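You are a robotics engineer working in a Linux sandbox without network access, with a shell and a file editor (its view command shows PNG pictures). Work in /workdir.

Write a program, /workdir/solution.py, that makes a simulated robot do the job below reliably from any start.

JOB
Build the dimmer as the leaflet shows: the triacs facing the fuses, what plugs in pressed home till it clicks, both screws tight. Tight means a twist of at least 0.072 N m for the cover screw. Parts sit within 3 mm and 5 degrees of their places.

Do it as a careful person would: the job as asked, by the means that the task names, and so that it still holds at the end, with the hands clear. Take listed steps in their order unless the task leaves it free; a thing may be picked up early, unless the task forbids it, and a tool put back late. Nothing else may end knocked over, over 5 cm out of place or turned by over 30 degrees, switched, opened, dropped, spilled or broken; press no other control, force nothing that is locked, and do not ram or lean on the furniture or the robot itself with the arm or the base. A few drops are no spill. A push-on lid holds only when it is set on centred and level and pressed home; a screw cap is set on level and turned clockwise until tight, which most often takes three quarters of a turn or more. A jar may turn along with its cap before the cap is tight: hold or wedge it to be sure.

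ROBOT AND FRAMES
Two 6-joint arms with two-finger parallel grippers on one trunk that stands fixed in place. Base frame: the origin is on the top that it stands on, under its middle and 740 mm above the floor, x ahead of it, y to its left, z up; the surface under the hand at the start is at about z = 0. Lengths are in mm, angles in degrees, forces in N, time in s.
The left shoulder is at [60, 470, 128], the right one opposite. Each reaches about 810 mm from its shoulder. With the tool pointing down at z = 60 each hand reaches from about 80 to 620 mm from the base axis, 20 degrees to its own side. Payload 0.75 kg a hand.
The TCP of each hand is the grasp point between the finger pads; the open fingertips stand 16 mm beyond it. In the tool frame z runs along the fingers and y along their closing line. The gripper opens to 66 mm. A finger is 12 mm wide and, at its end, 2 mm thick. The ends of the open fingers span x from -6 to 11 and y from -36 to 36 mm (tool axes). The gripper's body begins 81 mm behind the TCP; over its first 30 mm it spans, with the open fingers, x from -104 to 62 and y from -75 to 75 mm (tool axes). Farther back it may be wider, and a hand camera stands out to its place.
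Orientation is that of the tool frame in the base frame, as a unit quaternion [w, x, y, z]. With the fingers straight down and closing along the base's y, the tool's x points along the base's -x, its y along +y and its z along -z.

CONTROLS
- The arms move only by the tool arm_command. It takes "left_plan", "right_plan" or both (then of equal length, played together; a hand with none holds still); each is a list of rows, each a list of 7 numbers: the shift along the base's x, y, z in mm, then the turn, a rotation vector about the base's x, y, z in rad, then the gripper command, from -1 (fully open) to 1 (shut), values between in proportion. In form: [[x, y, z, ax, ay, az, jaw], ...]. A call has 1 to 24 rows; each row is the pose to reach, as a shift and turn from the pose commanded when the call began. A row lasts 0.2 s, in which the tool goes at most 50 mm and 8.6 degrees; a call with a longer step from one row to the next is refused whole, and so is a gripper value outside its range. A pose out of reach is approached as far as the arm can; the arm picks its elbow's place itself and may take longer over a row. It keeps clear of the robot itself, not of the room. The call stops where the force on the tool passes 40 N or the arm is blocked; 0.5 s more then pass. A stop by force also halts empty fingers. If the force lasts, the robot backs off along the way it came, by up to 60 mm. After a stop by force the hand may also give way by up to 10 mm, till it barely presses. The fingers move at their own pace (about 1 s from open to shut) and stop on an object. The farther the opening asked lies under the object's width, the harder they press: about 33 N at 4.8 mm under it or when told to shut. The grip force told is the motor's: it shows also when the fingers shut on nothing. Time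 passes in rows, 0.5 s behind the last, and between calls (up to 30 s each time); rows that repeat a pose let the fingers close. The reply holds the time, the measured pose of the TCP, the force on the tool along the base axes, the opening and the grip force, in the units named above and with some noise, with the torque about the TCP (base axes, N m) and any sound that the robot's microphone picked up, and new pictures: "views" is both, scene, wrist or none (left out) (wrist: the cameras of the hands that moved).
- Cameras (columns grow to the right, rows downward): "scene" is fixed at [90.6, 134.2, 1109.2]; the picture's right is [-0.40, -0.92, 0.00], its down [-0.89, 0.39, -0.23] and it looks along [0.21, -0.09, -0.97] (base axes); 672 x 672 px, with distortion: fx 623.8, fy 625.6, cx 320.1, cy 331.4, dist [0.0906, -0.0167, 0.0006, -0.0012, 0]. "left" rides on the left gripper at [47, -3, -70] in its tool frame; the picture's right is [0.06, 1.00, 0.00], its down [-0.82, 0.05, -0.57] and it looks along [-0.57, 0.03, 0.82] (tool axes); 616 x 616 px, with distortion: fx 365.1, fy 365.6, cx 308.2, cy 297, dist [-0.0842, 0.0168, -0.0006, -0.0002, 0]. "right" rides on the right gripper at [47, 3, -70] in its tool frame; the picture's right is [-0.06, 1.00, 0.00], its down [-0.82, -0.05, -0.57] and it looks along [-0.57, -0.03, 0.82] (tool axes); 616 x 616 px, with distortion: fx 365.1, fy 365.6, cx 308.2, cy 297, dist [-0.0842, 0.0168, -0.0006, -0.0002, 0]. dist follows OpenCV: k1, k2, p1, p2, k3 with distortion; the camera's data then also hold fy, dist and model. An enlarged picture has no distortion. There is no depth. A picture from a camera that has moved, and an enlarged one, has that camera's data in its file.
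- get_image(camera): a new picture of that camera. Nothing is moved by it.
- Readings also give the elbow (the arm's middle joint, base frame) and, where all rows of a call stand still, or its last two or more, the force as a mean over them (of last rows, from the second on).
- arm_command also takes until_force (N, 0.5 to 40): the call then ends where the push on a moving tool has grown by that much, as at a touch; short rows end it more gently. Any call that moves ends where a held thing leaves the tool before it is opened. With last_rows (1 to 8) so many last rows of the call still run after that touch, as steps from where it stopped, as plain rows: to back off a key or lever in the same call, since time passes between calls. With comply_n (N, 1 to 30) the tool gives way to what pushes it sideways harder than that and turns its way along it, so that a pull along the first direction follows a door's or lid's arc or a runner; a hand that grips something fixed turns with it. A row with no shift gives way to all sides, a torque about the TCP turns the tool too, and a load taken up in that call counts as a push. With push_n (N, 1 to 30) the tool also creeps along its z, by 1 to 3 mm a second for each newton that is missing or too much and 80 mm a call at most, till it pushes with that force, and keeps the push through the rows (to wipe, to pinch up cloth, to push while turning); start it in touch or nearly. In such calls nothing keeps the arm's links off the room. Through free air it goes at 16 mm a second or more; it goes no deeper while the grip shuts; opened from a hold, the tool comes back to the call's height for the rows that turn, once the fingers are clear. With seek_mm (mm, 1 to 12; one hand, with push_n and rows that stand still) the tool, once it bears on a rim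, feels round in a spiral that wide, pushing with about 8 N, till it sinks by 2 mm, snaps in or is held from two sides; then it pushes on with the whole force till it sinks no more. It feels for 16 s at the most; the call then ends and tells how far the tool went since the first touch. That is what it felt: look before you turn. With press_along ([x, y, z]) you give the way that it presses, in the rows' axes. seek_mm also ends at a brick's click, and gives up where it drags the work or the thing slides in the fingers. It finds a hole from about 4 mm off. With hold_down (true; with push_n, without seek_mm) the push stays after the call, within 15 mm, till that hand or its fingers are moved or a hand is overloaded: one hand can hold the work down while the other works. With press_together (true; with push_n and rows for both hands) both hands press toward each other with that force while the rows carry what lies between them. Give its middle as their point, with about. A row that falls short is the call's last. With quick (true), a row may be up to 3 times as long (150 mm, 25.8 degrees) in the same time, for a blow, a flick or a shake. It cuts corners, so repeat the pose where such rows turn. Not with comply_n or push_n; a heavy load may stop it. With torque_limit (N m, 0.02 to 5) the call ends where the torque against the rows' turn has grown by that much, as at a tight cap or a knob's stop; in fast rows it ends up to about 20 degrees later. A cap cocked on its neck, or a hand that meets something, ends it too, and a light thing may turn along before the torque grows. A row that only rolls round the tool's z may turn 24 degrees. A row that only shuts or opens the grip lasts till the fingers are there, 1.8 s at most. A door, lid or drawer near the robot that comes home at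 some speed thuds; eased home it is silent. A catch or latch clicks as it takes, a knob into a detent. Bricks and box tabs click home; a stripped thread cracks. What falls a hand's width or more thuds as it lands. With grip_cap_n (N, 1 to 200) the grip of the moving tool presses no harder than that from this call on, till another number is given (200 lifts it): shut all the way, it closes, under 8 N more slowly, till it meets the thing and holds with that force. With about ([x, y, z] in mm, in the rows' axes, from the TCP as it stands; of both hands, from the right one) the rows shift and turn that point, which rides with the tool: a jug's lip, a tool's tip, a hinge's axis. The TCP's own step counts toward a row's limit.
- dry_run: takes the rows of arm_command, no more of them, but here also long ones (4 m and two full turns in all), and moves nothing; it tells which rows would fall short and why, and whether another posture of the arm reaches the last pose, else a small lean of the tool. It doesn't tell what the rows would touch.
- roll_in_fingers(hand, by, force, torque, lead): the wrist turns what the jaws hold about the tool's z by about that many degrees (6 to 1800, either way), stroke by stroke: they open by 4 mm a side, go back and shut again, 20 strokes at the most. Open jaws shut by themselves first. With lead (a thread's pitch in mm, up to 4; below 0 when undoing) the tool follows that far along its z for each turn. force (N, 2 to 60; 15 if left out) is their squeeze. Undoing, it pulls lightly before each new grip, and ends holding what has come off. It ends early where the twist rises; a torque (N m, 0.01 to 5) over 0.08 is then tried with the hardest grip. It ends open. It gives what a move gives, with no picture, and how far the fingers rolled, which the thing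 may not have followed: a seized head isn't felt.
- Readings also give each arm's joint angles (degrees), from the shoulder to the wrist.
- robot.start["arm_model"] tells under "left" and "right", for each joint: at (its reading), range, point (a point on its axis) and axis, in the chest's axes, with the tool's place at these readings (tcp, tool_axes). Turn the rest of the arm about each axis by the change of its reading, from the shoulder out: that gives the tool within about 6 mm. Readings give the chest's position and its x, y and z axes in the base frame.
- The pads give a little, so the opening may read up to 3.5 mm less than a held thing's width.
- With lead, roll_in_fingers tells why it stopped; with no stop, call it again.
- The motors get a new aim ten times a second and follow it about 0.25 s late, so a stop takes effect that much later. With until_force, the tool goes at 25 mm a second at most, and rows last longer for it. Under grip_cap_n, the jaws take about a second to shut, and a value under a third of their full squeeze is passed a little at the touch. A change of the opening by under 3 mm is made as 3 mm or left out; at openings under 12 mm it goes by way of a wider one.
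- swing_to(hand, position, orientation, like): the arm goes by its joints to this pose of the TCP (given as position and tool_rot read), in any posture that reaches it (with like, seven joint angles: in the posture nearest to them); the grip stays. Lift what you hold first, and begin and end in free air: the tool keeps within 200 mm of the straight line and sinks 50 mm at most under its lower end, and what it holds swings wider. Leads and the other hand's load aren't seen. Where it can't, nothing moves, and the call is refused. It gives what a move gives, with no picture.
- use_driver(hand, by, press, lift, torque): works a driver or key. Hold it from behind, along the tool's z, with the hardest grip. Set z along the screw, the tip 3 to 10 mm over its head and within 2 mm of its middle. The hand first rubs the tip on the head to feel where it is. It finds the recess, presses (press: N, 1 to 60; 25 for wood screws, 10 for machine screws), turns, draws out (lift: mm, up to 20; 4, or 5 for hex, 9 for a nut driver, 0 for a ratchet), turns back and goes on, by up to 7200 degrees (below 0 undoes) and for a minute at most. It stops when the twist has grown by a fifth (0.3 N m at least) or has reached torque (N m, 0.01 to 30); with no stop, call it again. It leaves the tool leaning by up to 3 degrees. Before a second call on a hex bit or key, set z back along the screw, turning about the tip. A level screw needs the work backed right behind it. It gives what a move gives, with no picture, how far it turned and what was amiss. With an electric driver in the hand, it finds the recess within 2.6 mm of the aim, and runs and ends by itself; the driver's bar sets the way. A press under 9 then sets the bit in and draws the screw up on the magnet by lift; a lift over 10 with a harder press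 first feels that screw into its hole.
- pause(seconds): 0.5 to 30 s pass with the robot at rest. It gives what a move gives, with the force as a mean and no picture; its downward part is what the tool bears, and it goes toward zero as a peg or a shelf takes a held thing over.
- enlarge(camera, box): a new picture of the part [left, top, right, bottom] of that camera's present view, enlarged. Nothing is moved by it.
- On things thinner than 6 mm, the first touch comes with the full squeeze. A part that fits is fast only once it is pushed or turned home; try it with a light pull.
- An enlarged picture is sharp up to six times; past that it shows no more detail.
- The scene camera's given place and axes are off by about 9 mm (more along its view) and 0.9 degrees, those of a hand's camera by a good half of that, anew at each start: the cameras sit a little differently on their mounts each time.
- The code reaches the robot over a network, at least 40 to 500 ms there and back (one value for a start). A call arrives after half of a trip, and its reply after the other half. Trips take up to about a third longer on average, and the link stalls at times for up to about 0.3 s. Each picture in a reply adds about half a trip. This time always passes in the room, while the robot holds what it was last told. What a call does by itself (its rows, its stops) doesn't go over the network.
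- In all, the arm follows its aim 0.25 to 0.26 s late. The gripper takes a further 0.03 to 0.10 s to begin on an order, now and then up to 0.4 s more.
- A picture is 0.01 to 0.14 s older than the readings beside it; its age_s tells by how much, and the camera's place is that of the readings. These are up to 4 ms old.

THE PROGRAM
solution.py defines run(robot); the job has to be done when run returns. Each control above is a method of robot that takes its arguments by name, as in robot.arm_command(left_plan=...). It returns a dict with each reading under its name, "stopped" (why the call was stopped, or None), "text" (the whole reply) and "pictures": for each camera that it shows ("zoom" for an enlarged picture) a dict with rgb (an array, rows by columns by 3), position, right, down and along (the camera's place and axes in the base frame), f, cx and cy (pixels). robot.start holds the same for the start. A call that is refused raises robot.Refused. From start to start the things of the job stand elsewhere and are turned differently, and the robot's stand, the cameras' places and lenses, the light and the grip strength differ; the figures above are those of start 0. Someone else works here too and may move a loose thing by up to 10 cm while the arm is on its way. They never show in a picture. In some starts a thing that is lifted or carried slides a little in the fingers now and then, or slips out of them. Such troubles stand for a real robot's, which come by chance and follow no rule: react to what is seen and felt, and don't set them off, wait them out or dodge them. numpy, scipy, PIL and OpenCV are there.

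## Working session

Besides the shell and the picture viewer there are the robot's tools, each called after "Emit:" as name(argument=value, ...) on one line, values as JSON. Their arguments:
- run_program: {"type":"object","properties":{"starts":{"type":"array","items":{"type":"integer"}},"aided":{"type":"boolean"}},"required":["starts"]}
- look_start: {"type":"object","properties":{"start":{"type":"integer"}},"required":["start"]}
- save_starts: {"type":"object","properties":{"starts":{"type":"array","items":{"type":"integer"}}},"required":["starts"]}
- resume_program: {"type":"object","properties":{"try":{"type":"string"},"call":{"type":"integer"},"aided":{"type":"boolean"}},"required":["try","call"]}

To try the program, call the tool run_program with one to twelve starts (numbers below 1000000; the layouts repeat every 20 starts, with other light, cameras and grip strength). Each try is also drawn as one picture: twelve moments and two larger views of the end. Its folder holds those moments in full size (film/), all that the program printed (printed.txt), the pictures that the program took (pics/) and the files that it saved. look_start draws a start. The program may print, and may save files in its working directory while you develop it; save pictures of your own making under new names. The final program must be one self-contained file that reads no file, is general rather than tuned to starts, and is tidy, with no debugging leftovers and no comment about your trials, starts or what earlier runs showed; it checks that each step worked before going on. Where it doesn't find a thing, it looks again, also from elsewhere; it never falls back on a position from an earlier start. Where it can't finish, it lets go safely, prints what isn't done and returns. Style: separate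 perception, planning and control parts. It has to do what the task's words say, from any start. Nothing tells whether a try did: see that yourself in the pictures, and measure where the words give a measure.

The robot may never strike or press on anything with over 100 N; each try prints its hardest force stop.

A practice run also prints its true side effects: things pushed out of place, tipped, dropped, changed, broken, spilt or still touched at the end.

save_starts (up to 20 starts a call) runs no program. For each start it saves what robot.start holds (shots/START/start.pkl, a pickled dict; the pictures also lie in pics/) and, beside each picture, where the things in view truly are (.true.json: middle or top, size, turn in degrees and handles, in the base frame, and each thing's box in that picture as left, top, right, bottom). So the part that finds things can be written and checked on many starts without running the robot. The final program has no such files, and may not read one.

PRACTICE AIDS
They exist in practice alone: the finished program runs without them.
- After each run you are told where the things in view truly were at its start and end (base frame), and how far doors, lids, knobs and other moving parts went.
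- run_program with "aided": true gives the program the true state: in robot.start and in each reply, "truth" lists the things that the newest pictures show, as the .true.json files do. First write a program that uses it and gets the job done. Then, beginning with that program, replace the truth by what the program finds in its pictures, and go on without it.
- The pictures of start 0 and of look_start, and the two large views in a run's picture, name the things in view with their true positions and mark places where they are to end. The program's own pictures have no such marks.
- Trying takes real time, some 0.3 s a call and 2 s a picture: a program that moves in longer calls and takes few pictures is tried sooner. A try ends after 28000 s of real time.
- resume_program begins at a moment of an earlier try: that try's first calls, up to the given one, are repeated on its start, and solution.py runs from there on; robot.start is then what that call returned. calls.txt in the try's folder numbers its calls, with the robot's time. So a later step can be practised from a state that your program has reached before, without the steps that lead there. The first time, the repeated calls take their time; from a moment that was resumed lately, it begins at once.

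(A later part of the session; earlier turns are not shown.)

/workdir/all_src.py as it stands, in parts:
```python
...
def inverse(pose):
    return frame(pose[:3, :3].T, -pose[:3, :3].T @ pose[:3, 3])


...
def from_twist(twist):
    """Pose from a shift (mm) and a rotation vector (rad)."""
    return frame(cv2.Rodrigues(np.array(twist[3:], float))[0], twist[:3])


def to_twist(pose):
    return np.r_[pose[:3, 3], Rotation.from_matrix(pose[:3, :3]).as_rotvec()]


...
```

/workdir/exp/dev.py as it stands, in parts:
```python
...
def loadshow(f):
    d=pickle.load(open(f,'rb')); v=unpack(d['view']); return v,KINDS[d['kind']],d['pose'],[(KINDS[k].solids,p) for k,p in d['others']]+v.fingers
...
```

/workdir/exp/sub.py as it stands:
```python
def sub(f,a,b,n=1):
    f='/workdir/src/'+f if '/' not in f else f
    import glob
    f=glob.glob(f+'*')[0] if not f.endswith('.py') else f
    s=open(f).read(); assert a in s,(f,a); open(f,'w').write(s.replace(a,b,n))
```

```bash
cd /workdir; cat build res lg; cat exp/harness.py exp/go.py; cat exp/show.py
```

```text
#!/bin/bash
# ./build [experiment files...]  -> solution.py
cd /workdir; cat src/[a-z]_*.py "$@" > solution.py; python3 -m pyflakes solution.py 2>/dev/null; python3 -c "import ast;ast.parse(open('/workdir/solution.py').read())"
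#!/bin/bash
# ./res RUNDIR CALL SEATS  -> cfg + build
cd /workdir; echo "{\"ck\":\"$1/ck_$2.pkl\",\"seats\":[$3]}" > cfg.json; [ "$1" = - ] && echo "{\"seats\":[$3]}" > cfg.json; ./build exp/harness.py exp/${4:-go}.py
#!/bin/bash
# ./lg RUN [exclude-regex]
grep -vE "cand|    app${2:+|$2}" /workdir/runs/$1*/log.txt | sed -E 's/ +/ /g; s/\[ /[/g; s/ \]/]/g' | cut -c1-200
# ---- dev harness ----
import pickle,time,traceback,os,sys,io,json
np.set_printoptions(precision=2,suppress=True,linewidth=170)
_log=open('log.txt','w')
CFG=json.load(open('/workdir/cfg.json'))
_clock=[0.0,0,0]
def P(*a): print('[%d|%.0f]'%(_clock[1],_clock[0]),*a,file=_log,flush=True)
def tw(T):
    t=to_twist(T); return np.r_[t[:3],np.degrees(t[3:])]
def pack(v):
    return dict(rgb=cv2.imencode('.png',v.rgb)[1],focal=v.focal,centre=v.centre,dist=v.dist,pose=v.pose,fingers=[(f[1],2*abs(f[0][0].points[0,1])) for f in v.fingers])
KINDS={k.name:k for k in STOCK}
_shapes={id(k.solids):k.name for k in STOCK}
def SHOW(tag,view,kind,pose,others):
    os.makedirs('show',exist_ok=True); _clock[2]+=1
    pickle.dump(dict(view=pack(view),kind=kind.name,pose=pose,others=[(_shapes[id(s)],p) for s,p in others if id(s) in _shapes]),open('show/%04d_%03d_%s.pkl'%(_clock[1],_clock[2],tag),'wb'))
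class Spy:
    def __init__(s,robot): s._r=robot; s.start=robot.start; s.Refused=robot.Refused
    def __getattr__(s,name):
        def call(**kw):
            _clock[1]+=1; r=getattr(s._r,name)(**kw); _clock[0]=r.get('clock',_clock[0])
            extra=[l for l in r['text'].split('\n') if l and not l.startswith(('left_','right_','clock','chest','left joints allow','right joints allow'))]
            if extra and name not in('get_image','enlarge'): P(name,'|'.join(extra)[:400])
            return r
        return call
class _Pk(pickle.Pickler):
    def persistent_id(s,o):
        if isinstance(o,Kind): return ('kind',o.name)
        if isinstance(o,Spy): return ('robot',)
        if isinstance(o,type) and o.__name__ in globals() and globals()[o.__name__] is o and o.__name__ not in('Rotation',): return ('class',o.__name__)
def save_state(B):
    for a in (B.left,B.right): a.reply={k:v for k,v in a.reply.items() if k!='pictures'}; a.heard=a.heard[-200:]
    _Pk(open('ck_%d.pkl'%_clock[1],'wb'),2).dump(B); P('CHECKPOINT',_clock[1])
def load_state(f,robot):
    class U(pickle.Unpickler):
        def persistent_load(s,p): return KINDS[p[1]] if p[0]=='kind' else robot if p[0]=='robot' else globals()[p[1]]
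    _clock[1]=int(f.split('ck_')[1][:-4]); B=U(open(f,'rb')).load()
    new=leaflet()
    for a in (B.left,B.right): a.__dict__.setdefault('taken',None); a.__dict__.setdefault('bias',np.zeros(3))
    for k in ('mirages','tried'): B.world.__dict__.setdefault(k,[])
    B.__dict__.setdefault('handled',None)
    for a,b in zip(new,B.seats): a.thing=b.thing
    B.seats=new
    return B
def begin(robot):
    robot=Spy(robot); cfg=CFG
    if cfg.get('ck'): return load_state('/workdir/runs/'+cfg['ck'],robot),cfg
    return Builder(robot),cfg
import resource
_steps,_attempt=Builder.steps,Builder.attempt
def steps(self): return [(f'{i} {s[0]}',*s[1:]) for i,s in enumerate(_steps(self)) if not CFG.get('seats') or i in CFG['seats']]
def attempt(self,words,*a):
    P('STEP',words); r=_attempt(self,words,*a)
    if r: save_state(self)
    return r
Builder.steps,Builder.attempt=steps,attempt
def run(robot):
    try: begin(robot)[0].build()
    except Exception: P(traceback.format_exc())
    P('END rss',resource.getrusage(0).ru_maxrss//1024,'cpu',round(time.process_time()))
# ./py exp/show.py RUN size cols [c] pattern...   (c: crop round the thing)
from dev import *
run,size,cols=sys.argv[1],int(sys.argv[2]),int(sys.argv[3]); pats=sys.argv[4:]; crop='c' in pats; raw='r' in pats; ims=[]
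for p in pats:
    for f in sorted(glob.glob(glob.glob(f'/workdir/runs/{run}*')[0]+f'/show/*{p}*.pkl')) if len(p)>1 else ():
        v,k,pose,oth=loadshow(f)
        if crop: v=v.around(pose[:3,3],k.radius+10,20)
        im=overlay(v,[] if raw else [(k.solids,pose)],oth,size/v.size.max()); im=cv2.copyMakeBorder(im,0,max(0,size-im.shape[0]),0,max(0,size-im.shape[1]),0)[:size,:size].copy()
        cv2.putText(im,os.path.basename(f)[:-4],(4,16),0,0.5,(0,255,255),1); ims.append(im)
tile(ims,'/tmp/a.png',cols,size); print(len(ims))
```

```bash
cd /workdir && ./lg 046 "lowered|stroke|     end" | sed -n '/16 run/,$p' | head -150; ./py exp/show.py 046 500 3 "0829*carrier" "0855*carrier" "081*carrier"
```

```text
[584|1350] STEP 16 run the screw down
[588|1363] carrier cover 0.9 764 [-0.81 0.38 -0.28 -0.21 0.28 0.18]
[597|1385] carrier cover 0.9 809 [0.19 0.04 -0.32 -0.18 0.35 -0.]
[604|1402] carrier cover 0.89 798 [0.58 0.2 -0.3 -0.2 0.35 -0.02]
[611|1418] carrier cover 0.89 797 [-0.12 0.24 -0.33 -0.19 0.34 -0.02]
[619|1437] carrier cover 0.89 798 [0.02 -0.17 -0.34 -0.17 0.31 -0.04]
[626|1454] carrier cover 0.91 820 [0.57 0.23 -0.33 -0.22 0.36 0.07]
[633|1470] carrier cover 0.87 783 [-0.27 0.35 -0.26 -0.21 0.29 -0.03]
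[641|1489] carrier cover 0.89 799 [-0.05 0.19 -0.48 -0.19 0.34 0.04]
[647|1505] CHECKPOINT 647
[647|1505] STEP 17 run the screw down
[649|1510] carrier cover 0.77 481 [0.37 -0.3 -0.3 -0.08 0.11 -0.2]
[656|1527] carrier cover 0.72 434 [-0.15 -0.27 -0.02 -0.07 0.13 0.04]
[663|1543] carrier cover 0.7 422 [0.24 0.17 0.03 -0.08 0.15 -0.]
[670|1559] carrier cover 0.73 441 [-0.16 0.04 -0.03 -0.06 0.14 -0.01]
[677|1576] carrier cover 0.72 450 [-0.08 0.11 -0.03 -0.09 0.15 -0.01]
[684|1592] carrier cover 0.72 448 [0.15 -0.02 -0.03 -0.09 0.15 -0.01]
[691|1608] carrier cover 0.7 420 [0.08 -0.04 -0.18 -0.06 0.15 0.02]
[698|1624] carrier cover 0.69 422 [-0.32 -0.07 -0.19 -0.06 0.14 0.01]
[705|1642] CHECKPOINT 705
[705|1642] STEP 18 tighten the screw
[710|1656] measure screwdriver 0.44 102 0.83 [-0.3 -0.02 -0.12] [1.23 5.72 1.1]
[712|1661] measure screwdriver 0.47 98 0.88 [-0.06 0. 0.46] [0.65 -1.3 0.36]
[714|1667] at grasp [-0.15 0.6 -0.9 -0.05 -0.28 -0.16] [-0.1 0.1 2.9]
[715|1668] gripped 32.3 32 33.3
[717|1671] held screwdriver 0.39 49 [-0.09 0.24 0.34 -0.01 -1.92 -0.01] 32.3
[720|1686] swivelled [0.26 -2. 2.67] [0.2 -0.8 4.8] 31.2
[722|1689] held screwdriver 0.37 85 [0.42 0.11 0.37 -3.63 -7.32 -0.] 31.2
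[725|1698] held screwdriver 0.42 97 [-0.51 0.33 0.41 -1.34 3.25 -0.38] 31.2
[725|1698] carrier cover 0.9 712 [0.46 -0.1 -0.02 -0.31 0.06 -0.08]
[731|1712] driver in [-1.48 1.05 -0.68] [4.52 -2.41 9.95] [-26.8 -3.72 90.56 -5.87 90.09 -61.27]
[732|1716] twisted False [-13.79 2.94 -1.8] [0.2 -0.2 5.] [-0.14, 0.14, -0.02] [-31.01 4.19 81.54 -0.36 103.28 64.39]
[737|1730] held screwdriver 0.49 101 [0.17 0.44 -0.57 0.47 -4.87 0.46] 31.0
[737|1730] carrier cover 0.94 779 [0.01 -0.15 0.06 -0.34 0.03 -0.]
[742|1741] driver in [-3.22 1.93 -0.46] [5.38 -2.73 10.23] [-24.53 -2.2 89.3 -10.04 92.62 -59.24]
[743|1745] twisted False [-10.79 2.71 -2.2] [7.1 -3.1 9.5] [-0.23, -0.06, 0.03] [-33.76 5.39 80.51 4.22 104.64 61.53]
[748|1758] held screwdriver 0.35 67 [0.64 -0.21 -0.09 1.05 -4.03 0.48] 31.0
[748|1758] carrier cover 0.94 755 [-0.03 -0.15 -0.05 -0.31 0.06 0.]
[754|1772] driver in [-2.9 1.85 -0.07] [5.08 -2.5 9.77] [-22.52 -0.06 87.22 -12.74 96.15 -57.71]
[755|1777] twisted False [-7.14 6.73 -1.5] [8. -4.1 9.4] [-0.24, -0.12, 0.07] [-35.38 6. 80.1 8.27 105.4 60.48]
[760|1790] held screwdriver 0.34 45 [-0.16 0.1 0.19 -0.79 -9.49 0.39] 31.0
[760|1790] carrier cover 0.95 674 [-0.1 0.23 -0.05 -0.25 0.06 -0.02]
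[765|1802] driver in [-1.25 1.97 -0.13] [4.42 -1.74 11.52] [-18.05 3.89 84.49 -20.76 101.03 -54.48]
[766|1806] twisted False [-3.38 6.65 -1.52] [6.9 -5. 9.7] [-0.21, -0.09, 0.08] [-39.15 10.14 76.7 15.76 110.7 58.4]
[771|1819] held screwdriver 0.34 44 [0.21 -0.26 -0.13 1. -0.29 0.44] 31.0
[771|1819] carrier cover 0.94 517 [0.33 0.27 -0.21 -0.11 0.11 -0.02]
[777|1833] driver in [-2.16 2.66 -1.] [5.16 -2.4 10.2] [-18.46 3.96 84.56 -20.17 101.65 -54.88]
[778|1838] twisted False [-5.67 6.93 -2.1] [7.1 -4.9 9.] [-0.12, -0.12, 0.09] [-39.86 9.54 77.73 16.48 109.87 57.63]
[783|1851] held screwdriver 0.29 38 [0.17 -0.36 -0.01 0.33 -1.45 0.22] 31.0
[783|1851] carrier cover 0.95 512 [-0.19 -0. -0.1 -0.11 0.07 0.02]
[788|1862] driver in [-2.05 0.87 -0.92] [5.01 -2.2 10.67] [-18.1 5.08 83.54 -21.22 102.87 -54.92]
[789|1867] twisted False [-5.68 5.32 -1.69] [6.1 -4.8 9.3] [-0.17, -0.07, 0.11] [-40.36 10.23 77.05 17.45 110.55 57.36]
[794|1880] held screwdriver 0.38 51 [1.17 -0.27 -0.99 0.55 -2.18 0.35] 31.0
[794|1880] carrier cover 1.0 429 [0.22 -0.04 -0.33 0.12 0.08 0.04]
[800|1894] driver in [-2.75 1.16 0.2] [3.59 -1.77 10.68] [-17.65 6.51 82.37 -22.62 104.86 -54.93]
[801|1898] twisted False [-3.78 7.03 -0.06] [6.9 -4.2 9.2] [-0.1, -0.2, 0.11] [-41.53 10.82 76.84 19.78 111.11 56.69]
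[806|1912] held screwdriver 0.35 46 [-0.45 0.15 0.64 -1.16 -0.78 -0.55] 31.0
[806|1912] carrier cover 1.0 392 [0.24 0.1 -0.46 0.1 0.1 0.01]
[813|1928] driver in [-1.04 1.18 -1.93] [3.82 -1.99 9.64] [-16.98 6.58 82.6 -23.63 104.47 -54.1]
[814|1933] twisted False [-1.04 9.34 -2.78] [8.6 -3.7 10.5] [-0.14, -0.23, 0.16] [-41.54 12.36 75.32 20.16 112.76 56.5]
[819|1946] held screwdriver 0.36 28 [0.05 0.16 -0.44 0.01 -2.39 0.15] 31.0
[819|1946] carrier cover 0.99 347 [-0.47 -0.04 -0.14 0.06 0.03 0.]
[823|1954] driver in [-1.55 1.07 -4.24] [5.38 -1.62 10.18] [-17.02 8.23 81.15 -25.56 105.98 -54.19]
[824|1959] twisted False [-3.39 6.19 -4.98] [7. -5.3 9.5] [-0.13, -0.14, 0.13] [-43.04 14.08 73.5 21.6 114.59 56.92]
[829|1972] held screwdriver 0.26 31 [-0.54 -0.15 0.01 -1.3 -0.41 -0.72] 31.0
[829|1972] carrier cover 0.0 0 [0. 0. 0. -0. -0. 0.]
[829|1972] carrier cover 0.0 0 [0. 0. 0. -0. -0. 0.]
[829|1972] TROUBLE 18 tighten the screw the cover is not where it was
[833|1985] swivelled [-2.44 2.01 11.53] [-4.4 0.8 2.] 31.0
[839|1996] carrier cover 0.85 40 [4.88 -1.64 -0.03 -0. 0.02 0.16]
[841|2002] measure screwdriver 0.61 157 0.91 [-0.14 0. -0.31] [1. -0.03 0.39]
[843|2008] at grasp [-0.14 -0.18 -1.53 0.14 -0.06 -0.41] [0.7 0.3 3.]
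[844|2010] gripped 32.3 32 33.0
[846|2013] held screwdriver 0.65 234 [0.52 -0.44 -0.66 -0.19 1.36 0.2] 32.3
[850|2030] swivelled [2.86 -1.43 3.46] [-0.5 -3.2 2.9] 31.0
[852|2033] held screwdriver 0.34 90 [-0.01 -0.58 -1.03 0.76 4.32 0.] 31.0
[855|2041] held screwdriver 0.46 133 [1.46 0.56 -2.32 0.57 0.14 -0.04] 31.0
[855|2041] carrier cover 0.0 0 [0. 0. 0. -0. -0. -0.]
[855|2041] carrier cover 0.0 0 [0. 0. 0. -0. -0. -0.]
[855|2041] TROUBLE 18 tighten the screw the cover is not where it was
[859|2056] swivelled [0.56 0.12 2.06] [-3.7 0.9 3.4] 31.0
[866|2073] carrier cover 0.0 0 [0. 0. 0. -0. -0. -0.]
[866|2073] carrier cover 0.0 0 [0. 0. 0. -0. -0. -0.]
[869|2082] measure screwdriver 0.51 121 0.82 [-0.14 0. -1.57] [0.93 0.91 1.02]
[871|2088] at grasp [0.85 0.39 -0.29 0.05 0.02 0.19] [0.7 0.1 2.6]
[872|2089] gripped 32.3 32 33.1
[874|2092] held screwdriver 0.32 43 [0.35 0. -0.12 -0. -3.9 -0.] 32.3
[878|2110] swivelled [1.83 -2.17 3.26] [-0.7 0.2 3.2] 31.2
[880|2113] held screwdriver 0.38 93 [0.08 -0.16 0.01 -3.01 -4.78 0.] 31.2
[884|2126] held screwdriver 0.44 95 [-0.04 0.54 -0.15 -1.71 -0.17 -0.13] 31.2
[884|2126] carrier cover 0.0 0 [0. 0. 0. -0. -0. -0.]
[884|2126] carrier cover 0.0 0 [0. 0. 0. -0. -0. -0.]
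[884|2126] TROUBLE 18 tighten the screw the cover is not where it was
[888|2138] swivelled [1.29 0.68 3.74] [1.2 0.3 3.8] 31.0
[894|2150] carrier cover 0.0 0 [0. 0. 0. -0. -0. -0.]
[894|2150] carrier cover 0.0 0 [0. 0. 0. -0. -0. -0.]
[896|2156] measure screwdriver 0.57 149 0.94 [-0.1 0. 0.38] [3.6 -2.95 0.61]
[899|2165] at grasp [0.25 -0.22 -0.5 0.07 0.12 -0.01] [1.2 -0.2 3.]
[900|2167] gripped 32.6 32 32.6
[902|2170] held screwdriver 0.66 238 [0.2 -0.42 -0.2 -0.11 1.17 0.11] 32.6
[906|2187] swivelled [2.1 -1.31 3.47] [-0.5 -0.4 4.2] 31.0
[908|2190] held screwdriver 0.29 72 [0.58 -0.26 -0.38 -1.24 7.16 0.] 31.0
[911|2198] held screwdriver 0.35 94 [0.2 0.01 -0.4 0.37 0.11 -0.05] 31.0
[911|2198] carrier cover 0.0 0 [0. 0. 0. -0. -0. -0.]
[911|2198] carrier cover 0.0 0 [0. 0. 0. -0. -0. -0.]
[911|2198] TROUBLE 18 tighten the screw the cover is not where it was
[915|2214] swivelled [-1.4 -0.07 3.09] [-2.2 0.1 3.6] 31.0
[922|2231] carrier cover 0.0 0 [0. 0. 0. -0. -0. -0.]
[922|2231] carrier cover 0.0 0 [0. 0. 0. -0. -0. -0.]
[925|2240] measure screwdriver 0.52 123 0.83 [-0.28 -0.01 -1.91] [-1.33 2.16 1.4]
[927|2245] at grasp [-1.64 0.56 -1.71 0.11 0.1 0.01] [0.7 0.9 2.8]
[928|2247] gripped 32.3 32 32.6
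[930|2250] held screwdriver 0.37 43 [-0.39 0.38 1.28 -0.79 -3.01 -0.7] 32.3
[934|2267] swivelled [2.29 -0.32 3.19] [0.5 0.5 3.3] 31.0
[936|2271] held screwdriver 0.24 44 [0.16 -0.26 1.33 -1.46 -13.68 -0.] 31.0
[940|2283] held screwdriver 0.41 96 [2.9 -0.58 0.63 -2.12 11.47 -0.82] 31.0
[940|2283] carrier cover 0.0 0 [0. 0. 0. -0. -0. -0.]
[940|2283] carrier cover 0.0 0 [0. 0. 0. -0. -0. -0.]
[940|2283] TROUBLE 18 tighten the screw the cover is not where it was
[944|2297] swivelled [-0.09 0.92 2.84] [-1.9 0.3 2.8] 31.0
[950|2308] carrier cover 0.0 0 [0. 0. 0. -0. -0. -0.]
[950|2308] carrier cover 0.0 0 [0. 0. 0. -0. -0. -0.]
[952|2315] measure screwdriver 0.57 139 0.92 [-0.04 0.01 -2.01] [0.37 -6.52 0.85]
[954|2319] measure screwdriver 0.6 159 0.93 [-0.2 0.01 -0.34] [-0.72 -0.08 0.11]
[956|2325] at grasp [-0.99 1. 0.96 0.03 0.02 -0.49] [-2.2 1.3 3.5]
[957|2326] gripped 32.3 32 32.8
[959|2330] held screwdriver 0.53 194 [0.12 -0.31 0.09 0.64 1.37 -0.56] 32.3
[963|2347] swivelled [2.48 -1.73 3.49] [0.1 -1. 4.1] 31.0
[965|2350] held screwdriver 0.51 139 [1.69 -0.09 -3.54 0.94 3.87 0.] 31.0
[968|2359] held screwdriver 0.51 148 [0.13 0.05 0.15 -0.13 0.27 0.01] 31.0
[968|2359] carrier cover 0.0 0 [0. 0. 0. -0. -0. -0.]
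[968|2359] carrier cover 0.0 0 [0. 0. 0. -0. -0. -0.]
[968|2359] TROUBLE 18 tighten the screw the cover is not where it was
[972|2374] swivelled [0.31 -0.03 4.93] [1.5 0.6 4.3] 31.0
[979|2392] carrier cover 0.0 0 [0. 0. 0. -0. -0. -0.]
[979|2392] carrier cover 0.0 0 [0. 0. 0. -0. -0. -0.]
[982|2400] measure screwdriver 0.47 113 0.8 [-0.08 -0.01 -1.08] [0.88 4.09 1.15]
[985|2409] at grasp [0.48 0.19 -0.74 0.09 0.16 -0.22] [1.2 0.6 3.2]
[986|2410] gripped 32.3 32 32.9
[988|2414] held screwdriver 0.36 55 [0.73 0.3 0.93 -0.55 -2.34 -0.47] 32.3
[992|2431] swivelled [2.3 -0.26 3.83] [1.2 -1. 2.4] 31.2
[994|2435] held screwdriver 0.43 95 [-0.98 0.48 1.66 -7.53 -4.41 -0.] 31.2
[998|2447] held screwdriver 0.44 94 [-0.04 0.04 -0.12 0.06 -0.17 0.03] 31.2
[998|2447] carrier cover 0.0 0 [0. 0. 0. -0. -0. -0.]
[998|2447] carrier cover 0.0 0 [0. 0. 0. -0. -0. -0.]
[998|2447] TROUBLE 18 tighten the screw the cover is not where it was
[1002|2460] swivelled [1.3 -0.7 4.38] [0.7 -1.1 4.3] 31.0
[1008|2471] carrier cover 0.0 0 [0. 0. 0. -0. -0. -0.]
[1008|2471] carrier cover 0.0 0 [0. 0. 0. -0. -0. -0.]
[1010|2478] measure screwdriver 0.56 140 0.92 [-0.06 0.01 1.45] [4.98 -5.28 0.53]
5
```

View /tmp/a.png

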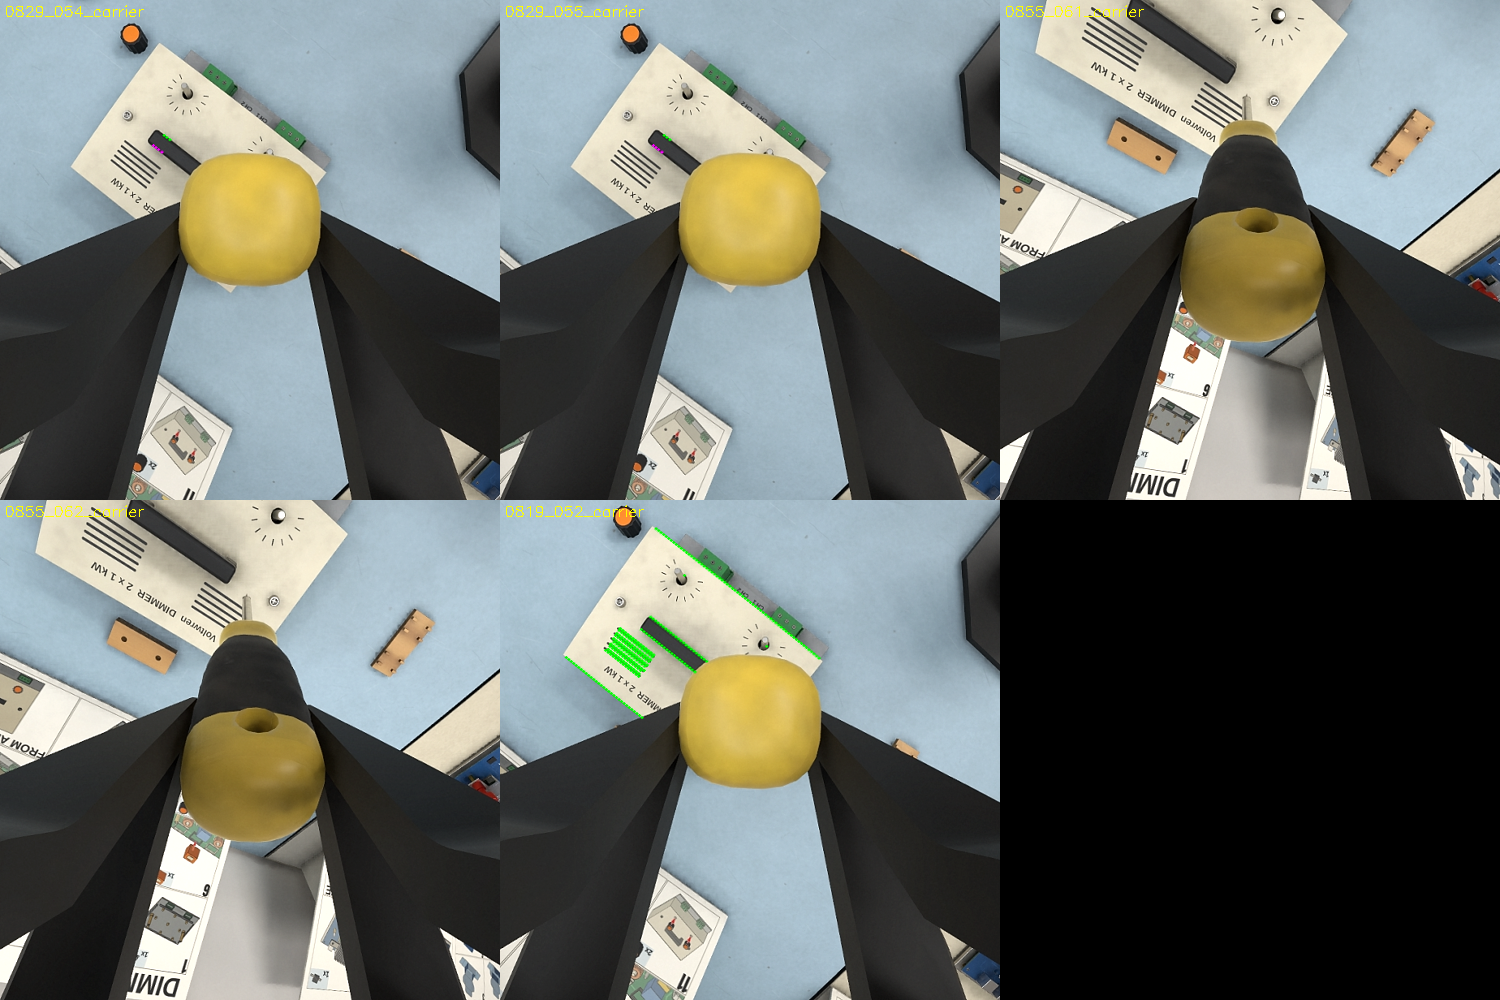

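```bash
cd /workdir && cat src/a_geometry.py; cat > /tmp/t.py <<'E'
from dev import *
for f in sorted(glob.glob('/workdir/runs/046_start0/show/*carrier*.pkl'))[10:32]:
    v,k,pose,oth=loadshow(f)
    print(os.path.basename(f), np.abs(pose[:3,:3]@pose[:3,:3].T-np.eye(3)).max(), pose[:3,3])
E
./py /tmp/t.py
```

```text
import collections
import contextlib
import copy
import functools
import itertools
import math

import cv2
import numpy as np
from scipy.optimize import least_squares
from scipy.spatial import ConvexHull
from scipy.spatial.transform import Rotation


# ======================================================================================
# Geometry: poses are 4x4 matrices, lengths mm, angles degrees unless named otherwise
# ======================================================================================

UP = np.array([0.0, 0.0, 1.0])


def shift(x=0.0, y=0.0, z=0.0):
    pose = np.eye(4)
    pose[:3, 3] = x, y, z
    return pose


def _turn(i, j, degrees):
    pose = np.eye(4)
    c, s = math.cos(math.radians(degrees)), math.sin(math.radians(degrees))
    pose[i, i], pose[i, j], pose[j, i], pose[j, j] = c, -s, s, c
    return pose


def rot_x(degrees):
    return _turn(1, 2, degrees)


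def rot_y(degrees):
    return _turn(2, 0, degrees)


def rot_z(degrees):
    return _turn(0, 1, degrees)


def frame(rotation, position):
    pose = np.eye(4)
    pose[:3, :3], pose[:3, 3] = rotation, position
    return pose


def inverse(pose):
    return frame(pose[:3, :3].T, -pose[:3, :3].T @ pose[:3, 3])


def apply(pose, points):
    return np.asarray(points, float) @ pose[:3, :3].T + pose[:3, 3]


def from_twist(twist):
    """Pose from a shift (mm) and a rotation vector (rad)."""
    return frame(cv2.Rodrigues(np.array(twist[3:], float))[0], twist[:3])


def to_twist(pose):
    return np.r_[pose[:3, 3], Rotation.from_matrix(pose[:3, :3]).as_rotvec()]


def moved(pose, offset):
    """The pose shifted along the axes of its parent frame."""
    return shift(*offset) @ pose


def turned(pose, rotation, pivot):
    """The pose turned about a point, both given in its parent frame."""
    return shift(*pivot) @ rotation @ shift(*-np.asarray(pivot, float)) @ pose


def blend(a, b, share):
    turn = Rotation.from_matrix(b[:3, :3] @ a[:3, :3].T).as_rotvec()
    return frame(cv2.Rodrigues(turn * share)[0] @ a[:3, :3], a[:3, 3] + share * (b[:3, 3] - a[:3, 3]))


def gap(a, b):
    """Distance and angle between two poses."""
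    twist = to_twist(inverse(a) @ b)
    return norm(twist[:3]), math.degrees(norm(twist[3:]))


def norm(vector):
    return float(np.linalg.norm(vector))


def unit(vector):
    return np.asarray(vector, float) / (norm(vector) + 1e-12)


def angle_between(a, b):
    return math.degrees(math.acos(np.clip(unit(a) @ unit(b), -1.0, 1.0)))


def heading(vector):
    return math.degrees(math.atan2(vector[1], vector[0]))


def wrap(degrees):
    return (degrees + 180.0) % 360.0 - 180.0


def aligning(a, b):
    """The smallest rotation that takes direction a to direction b."""
    axis = unit(np.cross(unit(a), unit(b)))
    return from_twist(np.r_[0, 0, 0, axis * math.radians(angle_between(a, b))])


def levelled(pose, like):
    """A pose with its height and tilt taken from another."""
    turn = heading((pose[:3, :3] @ like[:3, :3].T)[:, 0])
    return frame(rot_z(turn)[:3, :3] @ like[:3, :3], (*pose[:2, 3], like[2, 3]))


def spread(mm, degrees):
    """Standard deviations of a pose as a twist; each argument is one number or three."""
    return np.r_[np.ones(3) * mm, np.radians(np.ones(3) * degrees)]

0633_021_carrier.pkl 1.873367017068972e-10 [361.11 210.48   7.73]
0641_022_carrier.pkl 5.61934831999622e-10 [361.31 210.53   7.52]
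0649_023_carrier.pkl 1.6862489182756235e-09 [361.01 210.16   7.7 ]
0656_024_carrier.pkl 5.058396146395694e-09 [360.74 210.32   7.98]
0663_025_carrier.pkl 1.5175021350621876e-08 [360.91 210.08   8.03]
0670_026_carrier.pkl 4.552508658939303e-08 [360.95 210.24   7.96]
0677_027_carrier.pkl 1.3657564323921179e-07 [361.06 210.32   7.97]
0684_028_carrier.pkl 4.0972750714463047e-07 [361.04 210.17   7.97]
0691_029_carrier.pkl 1.2291845813416913e-06 [361.   210.09   7.82]
0698_030_carrier.pkl 3.687528664642059e-06 [360.94 210.41   7.81]
0725_036_carrier.pkl 1.1062517412563366e-05 [360.83 209.95   7.98]
0737_038_carrier.pkl 3.318793452478097e-05 [360.68 209.94   8.06]
0748_040_carrier.pkl 9.956055030080346e-05 [360.53 209.97   7.95]
0760_042_carrier.pkl 0.00029865160571629357 [360.76 210.07   7.95]
0771_044_carrier.pkl 0.0008956898490614096 [361.03 209.74   7.79]
0783_046_carrier.pkl 0.002684669948523899 [361.03 209.93   7.9 ]
0794_048_carrier.pkl 0.008032311622246824 [360.99 209.71   7.67]
0806_050_carrier.pkl 0.023903137089649307 [361.09 209.46   7.55]
0819_052_carrier.pkl 0.07000385781419827 [361.05 209.95   7.86]
0829_054_carrier.pkl 0.1956094593640929 [361.05 209.95   8.  ]
0829_055_carrier.pkl 0.1956094593640929 [361.05 209.95   8.  ]
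0839_056_carrier.pkl 0.1956094593640928 [359.35 204.53   8.  ]
```

```bash
cd /workdir && cat > /tmp/e.py <<'E'
from sub import sub
sub('h_', "self.local = pose if self.carrier is None else inverse(self.carrier.pose) @ pose", "self.local = from_twist(to_twist(pose if self.carrier is None else inverse(self.carrier.pose) @ pose))")
E
./py /tmp/e.py; ./py exp/show.py 046 375 4 "0722*held" "0725*held" "0737*held" "0748*held" "0852*held" "0855*held" "0880*held" "0884*held" "0908*held" "0911*held" "0936*held" "0940*held"; cat src/e_fitting.py
```

```text
12

# ======================================================================================
# Perception, part 1: pictures, and the pose of a known shape from its edges
# ======================================================================================

WARMTH = np.array([1.0, 0.0, -1.0], np.float32)


def tone(rgb):
    """Logarithmic colour, in which a step at an edge depends little on exposure and colour cast."""
    return np.log(np.asarray(rgb, np.float32) + 18.0)


class View:
    """A picture with its lens, the best known pose of its camera (x right, y down, z ahead) and the fingers in it."""

    def __init__(self, picture):
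        self.rgb, self.fingers = np.ascontiguousarray(picture["rgb"]), []
        self.focal = np.array([picture["f"], picture.get("fy", picture["f"])], float)
        self.centre = np.array([picture["cx"], picture["cy"]], float) - 0.5
        self.dist = np.array(picture.get("dist", np.zeros(5)), float)
        axes = np.array([picture["right"], picture["down"], picture["along"]], float).T
        self.pose = frame(Rotation.from_matrix(axes).as_matrix(), picture["position"])
        self.size = np.array(self.rgb.shape[1::-1])
        self._tones = {}

    def remade(self, rgb, focal, centre):
        """A view from the same camera with other pixels."""
        view = copy.copy(self)
        view.rgb, view.focal, view.centre, view._tones = rgb, focal, centre, {}
        view.size = np.array(rgb.shape[1::-1])
        return view

    def around(self, point, radius, detail=6.0):
        """The part of the view within a radius of a point, with at most `detail` pixels to the mm."""
        middle, half = self.project(point), radius * self.scale(point) * 1.3 + 8
        low = np.clip(middle - half, 0, self.size - 8).astype(int)
        high = np.clip(middle + half, low + 8, self.size).astype(int)
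        rgb = self.rgb[low[1]:high[1], low[0]:high[0]]
        size = np.maximum(((high - low) * min(1.0, detail / self.scale(point))).round().astype(int), 4)
        shrink = size / (high - low)
        return self.remade(cv2.resize(rgb, size, interpolation=cv2.INTER_AREA), self.focal * shrink,
                           (self.centre - low + 0.5) * shrink - 0.5)

    def smoothed(self, blur):
        if -blur not in self._tones:
            self._tones[-blur] = cv2.GaussianBlur(np.float32(self.rgb), (0, 0), blur)
        return self._tones[-blur]

    def tones(self, blur):
        if blur not in self._tones:
            self._tones[blur] = cv2.GaussianBlur(tone(self.rgb), (0, 0), blur)
        return self._tones[blur]

    def project(self, points):
        local = apply(inverse(self.pose), points)
        plane = np.clip(local[..., :2] / np.maximum(local[..., 2:], 1.0), -2.0, 2.0)
        x, y = plane[..., 0], plane[..., 1]
        k1, k2, p1, p2, k3 = self.dist
        r2 = np.minimum(x * x + y * y, 1.6)
        gain = 1 + r2 * (k1 + r2 * (k2 + r2 * k3))
        bent = np.stack([x * gain + 2 * p1 * x * y + p2 * (r2 + 2 * x * x),
                         y * gain + p1 * (r2 + 2 * y * y) + 2 * p2 * x * y], -1)
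        return bent * self.focal + self.centre

    def rays(self, pixels):
        plane = (np.asarray(pixels, float).reshape(-1, 1, 2) - self.centre) / self.focal
        if self.dist.any():
            plane = cv2.undistortPoints(plane, np.eye(3), self.dist)
        rays = np.c_[plane[:, 0], np.ones(len(plane))] @ self.pose[:3, :3].T
        return rays / np.linalg.norm(rays, axis=1, keepdims=True)

    def on_level(self, pixels, z):
        """Where the rays through the pixels meet the level plane at height z."""
        rays = self.rays(pixels)
        return self.pose[:3, 3] + rays * ((z - self.pose[2, 3]) / np.minimum(rays[:, 2:], -1e-3))

    def contains(self, pixels, margin=0.0):
        return ((pixels >= margin) & (pixels <= self.size - 1 - margin)).all(-1)

    def scale(self, point):
        """Pixels per mm at a point."""
        return self.focal[0] / max(apply(inverse(self.pose), point)[2], 10.0)


def sample(image, pixels):
    """Bilinear samples of an image at an array of pixel positions with two leading axes."""
    pixels = pixels.astype(np.float32)
    return cv2.remap(image, pixels[..., 0], pixels[..., 1], cv2.INTER_LINEAR, borderMode=cv2.BORDER_REPLICATE)


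class Outline:
    """Points on the visible edges of a shape, each with the colour step that is expected across it."""

    def __init__(self, view, solids, pose, others=(), spacing=4.0, limit=900, faintest=0.2):
        edges, eye = solids.edges, apply(inverse(pose), view.pose[:3, 3])
        sight = eye - (edges[:, :3] + edges[:, 3:6]) / 2
        front_a, front_b = (edges[:, 6:9] * sight).sum(1) > 0, (edges[:, 9:12] * sight).sum(1) > 0
        edges = edges[(front_a != front_b) | (front_a & (edges[:, 12] > 0))]
        ends = view.project(apply(pose, edges[:, :6].reshape(-1, 2, 3)))
        lengths = np.minimum(np.linalg.norm(ends[:, 1] - ends[:, 0], axis=1), 1500.0)
        totals = np.r_[0.0, np.cumsum(lengths)]
        marks = np.arange(spacing / 2, totals[-1], max(spacing, totals[-1] / (4 * limit)))
        which = np.searchsorted(totals, marks, side="right") - 1
        share = ((marks - totals[which]) / lengths[which])[:, None]
        self.edges, self.ways = which, edges[which, 3:6] - edges[which, :3]
        self.points = edges[which, :3] + share * self.ways
        self.ways /= np.linalg.norm(self.ways, axis=1, keepdims=True)
        self.steps, self.shiny = np.zeros_like(self.points), np.zeros(len(self.points), bool)
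        self._keep(view.contains(view.project(apply(pose, self.points)), 4))
        if len(self.points):
            self._expect(view, solids, pose, others, faintest)
        if len(self.points) > limit:
            self._keep(np.linspace(0, len(self.points) - 1, limit).astype(int))

    def _keep(self, which):
        self.points, self.edges, self.ways = self.points[which], self.edges[which], self.ways[which]
        self.steps, self.shiny = self.steps[which], self.shiny[which]

    def _expect(self, view, solids, pose, others, faintest):
        pixels, normals = self.seen(view, pose)
        rays = view.rays(np.vstack([pixels - 0.7 * normals, pixels + 0.7 * normals]))
        depth, colour, shiny, owner = cast(view.pose[:3, 3], rays, [(solids, pose), *others])
        depth, colour, owner = depth.reshape(2, -1), tone(colour).reshape(2, -1, 3), owner.reshape(2, -1)
        distance = np.linalg.norm(apply(pose, self.points) - view.pose[:3, 3], axis=1)
        slack = 0.6 + 3.0 * distance / view.focal[0]
        open_to, own = depth > distance - slack, (owner == 0) & (np.abs(depth - distance) < slack + 2.5)
        visible = own.any(0) & open_to.any(0) & (open_to | own).all(0)
        self.steps, shiny = colour[1] - colour[0], shiny.reshape(2, -1)
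        self.shiny, size = shiny.any(0), np.linalg.norm(self.steps, axis=1)
        self._keep(visible & ((shiny[0] != shiny[1]) | (size >= faintest)))

    def seen(self, view, pose):
        """Pixel positions of the points and the edges' normals in the picture."""
        pixels = view.project(apply(pose, self.points))
        along = view.project(apply(pose, self.points + 0.1 * self.ways)) - pixels
        along /= np.linalg.norm(along, axis=1, keepdims=True) + 1e-12
        return pixels, along[:, ::-1] * (-1, 1)

    def agreement(self, changes):
        """How far measured colour changes (points along the last axis but one) go the expected way."""
        size = np.linalg.norm(self.steps, axis=1) + 1e-9
        along, power = (changes * (self.steps / size[:, None])).sum(-1), (changes ** 2).sum(-1)
        across = np.sqrt(np.maximum(power - along ** 2, 0.0))
        warming = (changes @ WARMTH) * np.clip(8 * (self.steps @ WARMTH), -2.0, 2.0)
        return np.where(self.shiny, 0.4 * np.sqrt(power) + warming, (along - 0.5 * across) / np.clip(size, 0.4, 1.0))

    def scores(self, view, poses, width):
        """Rates trial poses by the colour steps found within `width` pixels of the edges."""
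        _, normals = self.seen(view, poses[len(poses) // 2])
        pixels = view.project(np.einsum("kij,nj->kni", poses[:, :3, :3], self.points) + poses[:, None, :3, 3])
        image = view.tones(max(0.7, round(0.6 * width, 1)))
        changes = sample(image, pixels + width * normals) - sample(image, pixels - width * normals)
        return np.clip(self.agreement(changes), 0.0, 0.6).mean(1) / 0.6

    def match(self, view, pose, reach):
        """For each point, the offset along its normal to the likeliest edge, and whether there is one."""
        pixels, normals = self.seen(view, pose)
        offsets = np.arange(-reach - 1.5, reach + 1.51, 0.5)
        image, tangents = view.smoothed(0.7), normals[:, ::-1] * (1, -1)
        line = pixels + offsets[:, None, None] * normals
        profile = sum(sample(image, line + t * tangents) for t in (-1.2, 0.0, 1.2)) / 3
        strength = self.agreement((profile[4:] - profile[:-4]) / (0.5 * (profile.min(0) + profile.max(0)) + 18.0))
        offsets, middle = offsets[3:-3], strength[1:-1]
        peaks = (middle >= strength[:-2]) & (middle > strength[2:]) & (middle > 0.09)
        merit = np.where(peaks, np.minimum(middle, 0.7) * np.exp(-0.5 * (offsets[:, None] / (0.7 * reach)) ** 2), 0.0)
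        best, column = merit.argmax(0), np.arange(len(pixels))
        before, at, after = strength[best, column], middle[best, column], strength[best + 2, column]
        fraction = np.clip(0.5 * (after - before) / np.maximum(2 * at - before - after, 1e-6), -0.5, 0.5)
        return pixels, normals, offsets[best] + 0.5 * fraction, merit.max(0) > 0


class Fit:
    """A measured pose: `quality` is the share of edge points found, `information` its inverse covariance."""

    def __init__(self, pose, quality=0.0, count=0, information=None):
        self.pose, self.quality, self.count, self.information = pose, quality, count, information


def fit_edges(view, solids, pose, sigma, others=(), reach=6.0, basis=None):
    """Refines a pose on the picture's edges; sigma is its spread along and about the axes of a basis (else the base's)."""
    prior, within = pose, inverse(shift(*pose[:3, 3]) if basis is None else basis) @ pose
    axes = np.kron(np.eye(2), within[:3, :3])
    axes[:3, 3:] = np.cross(within[:3, 3], within[:3, :3].T).T
    stiffness = axes.T @ np.diag(1 / np.asarray(sigma) ** 2) @ axes
    nudges = [from_twist(row) for row in np.diag([0.01] * 3 + [1e-4] * 3)]
    result = Fit(pose)
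    for stage in (reach, max(2.5, reach / 2), 2.0):
        outline = Outline(view, solids, pose, others)
        if len(outline.points) < 8:
            return Fit(pose)
        for _ in range(2):
            pixels, normals, offsets, found = outline.match(view, pose, stage)
            slopes = np.stack([((view.project(apply(pose @ nudge, outline.points)) - pixels) * normals).sum(1)
                               for nudge in nudges], 1) / ([0.01] * 3 + [1e-4] * 3)
            pull = stiffness @ to_twist(inverse(pose) @ prior)
            trust = min(1.0, 60.0 / max(found.sum(), 1)) / math.hypot(0.5, 0.2 * view.scale(pose[:3, 3])) ** 2
            step = np.zeros(6)
            for width in np.linspace(stage, max(0.6, stage / 4), 6):
                weights = trust * found / (1 + ((offsets - slopes @ step) / width) ** 2) ** 2
                information = slopes.T @ (slopes * weights[:, None])
                step = np.linalg.solve(information + stiffness, slopes.T @ (weights * offsets) + pull)
            pose = pose @ from_twist(step)
            good = found & (np.abs(offsets - slopes @ step) < 1.2)
            result = Fit(pose, good.mean(), int(good.sum()), information)
    return result


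def search_edges(view, solids, pose, trials, width, others=()):
    """The best of some trial poses near a pose, judged by the edges that show at that pose."""
    outline = Outline(view, solids, pose, others, limit=300)
    if len(outline.points) < 8:
        return pose, 0.0
    trials = np.array(trials)
    scores = np.concatenate([outline.scores(view, part, width)
                             for part in np.array_split(trials, 1 + len(trials) // 1500)])
    return trials[scores.argmax()], float(scores.max())


def slides(pose, axes, reach, step):
    """Trial poses on a square grid along two directions."""
    ticks = np.arange(-round(reach / step), round(reach / step) + 1) * step
    return [moved(pose, a * axes[0] + b * axes[1]) for a in ticks for b in ticks]
```

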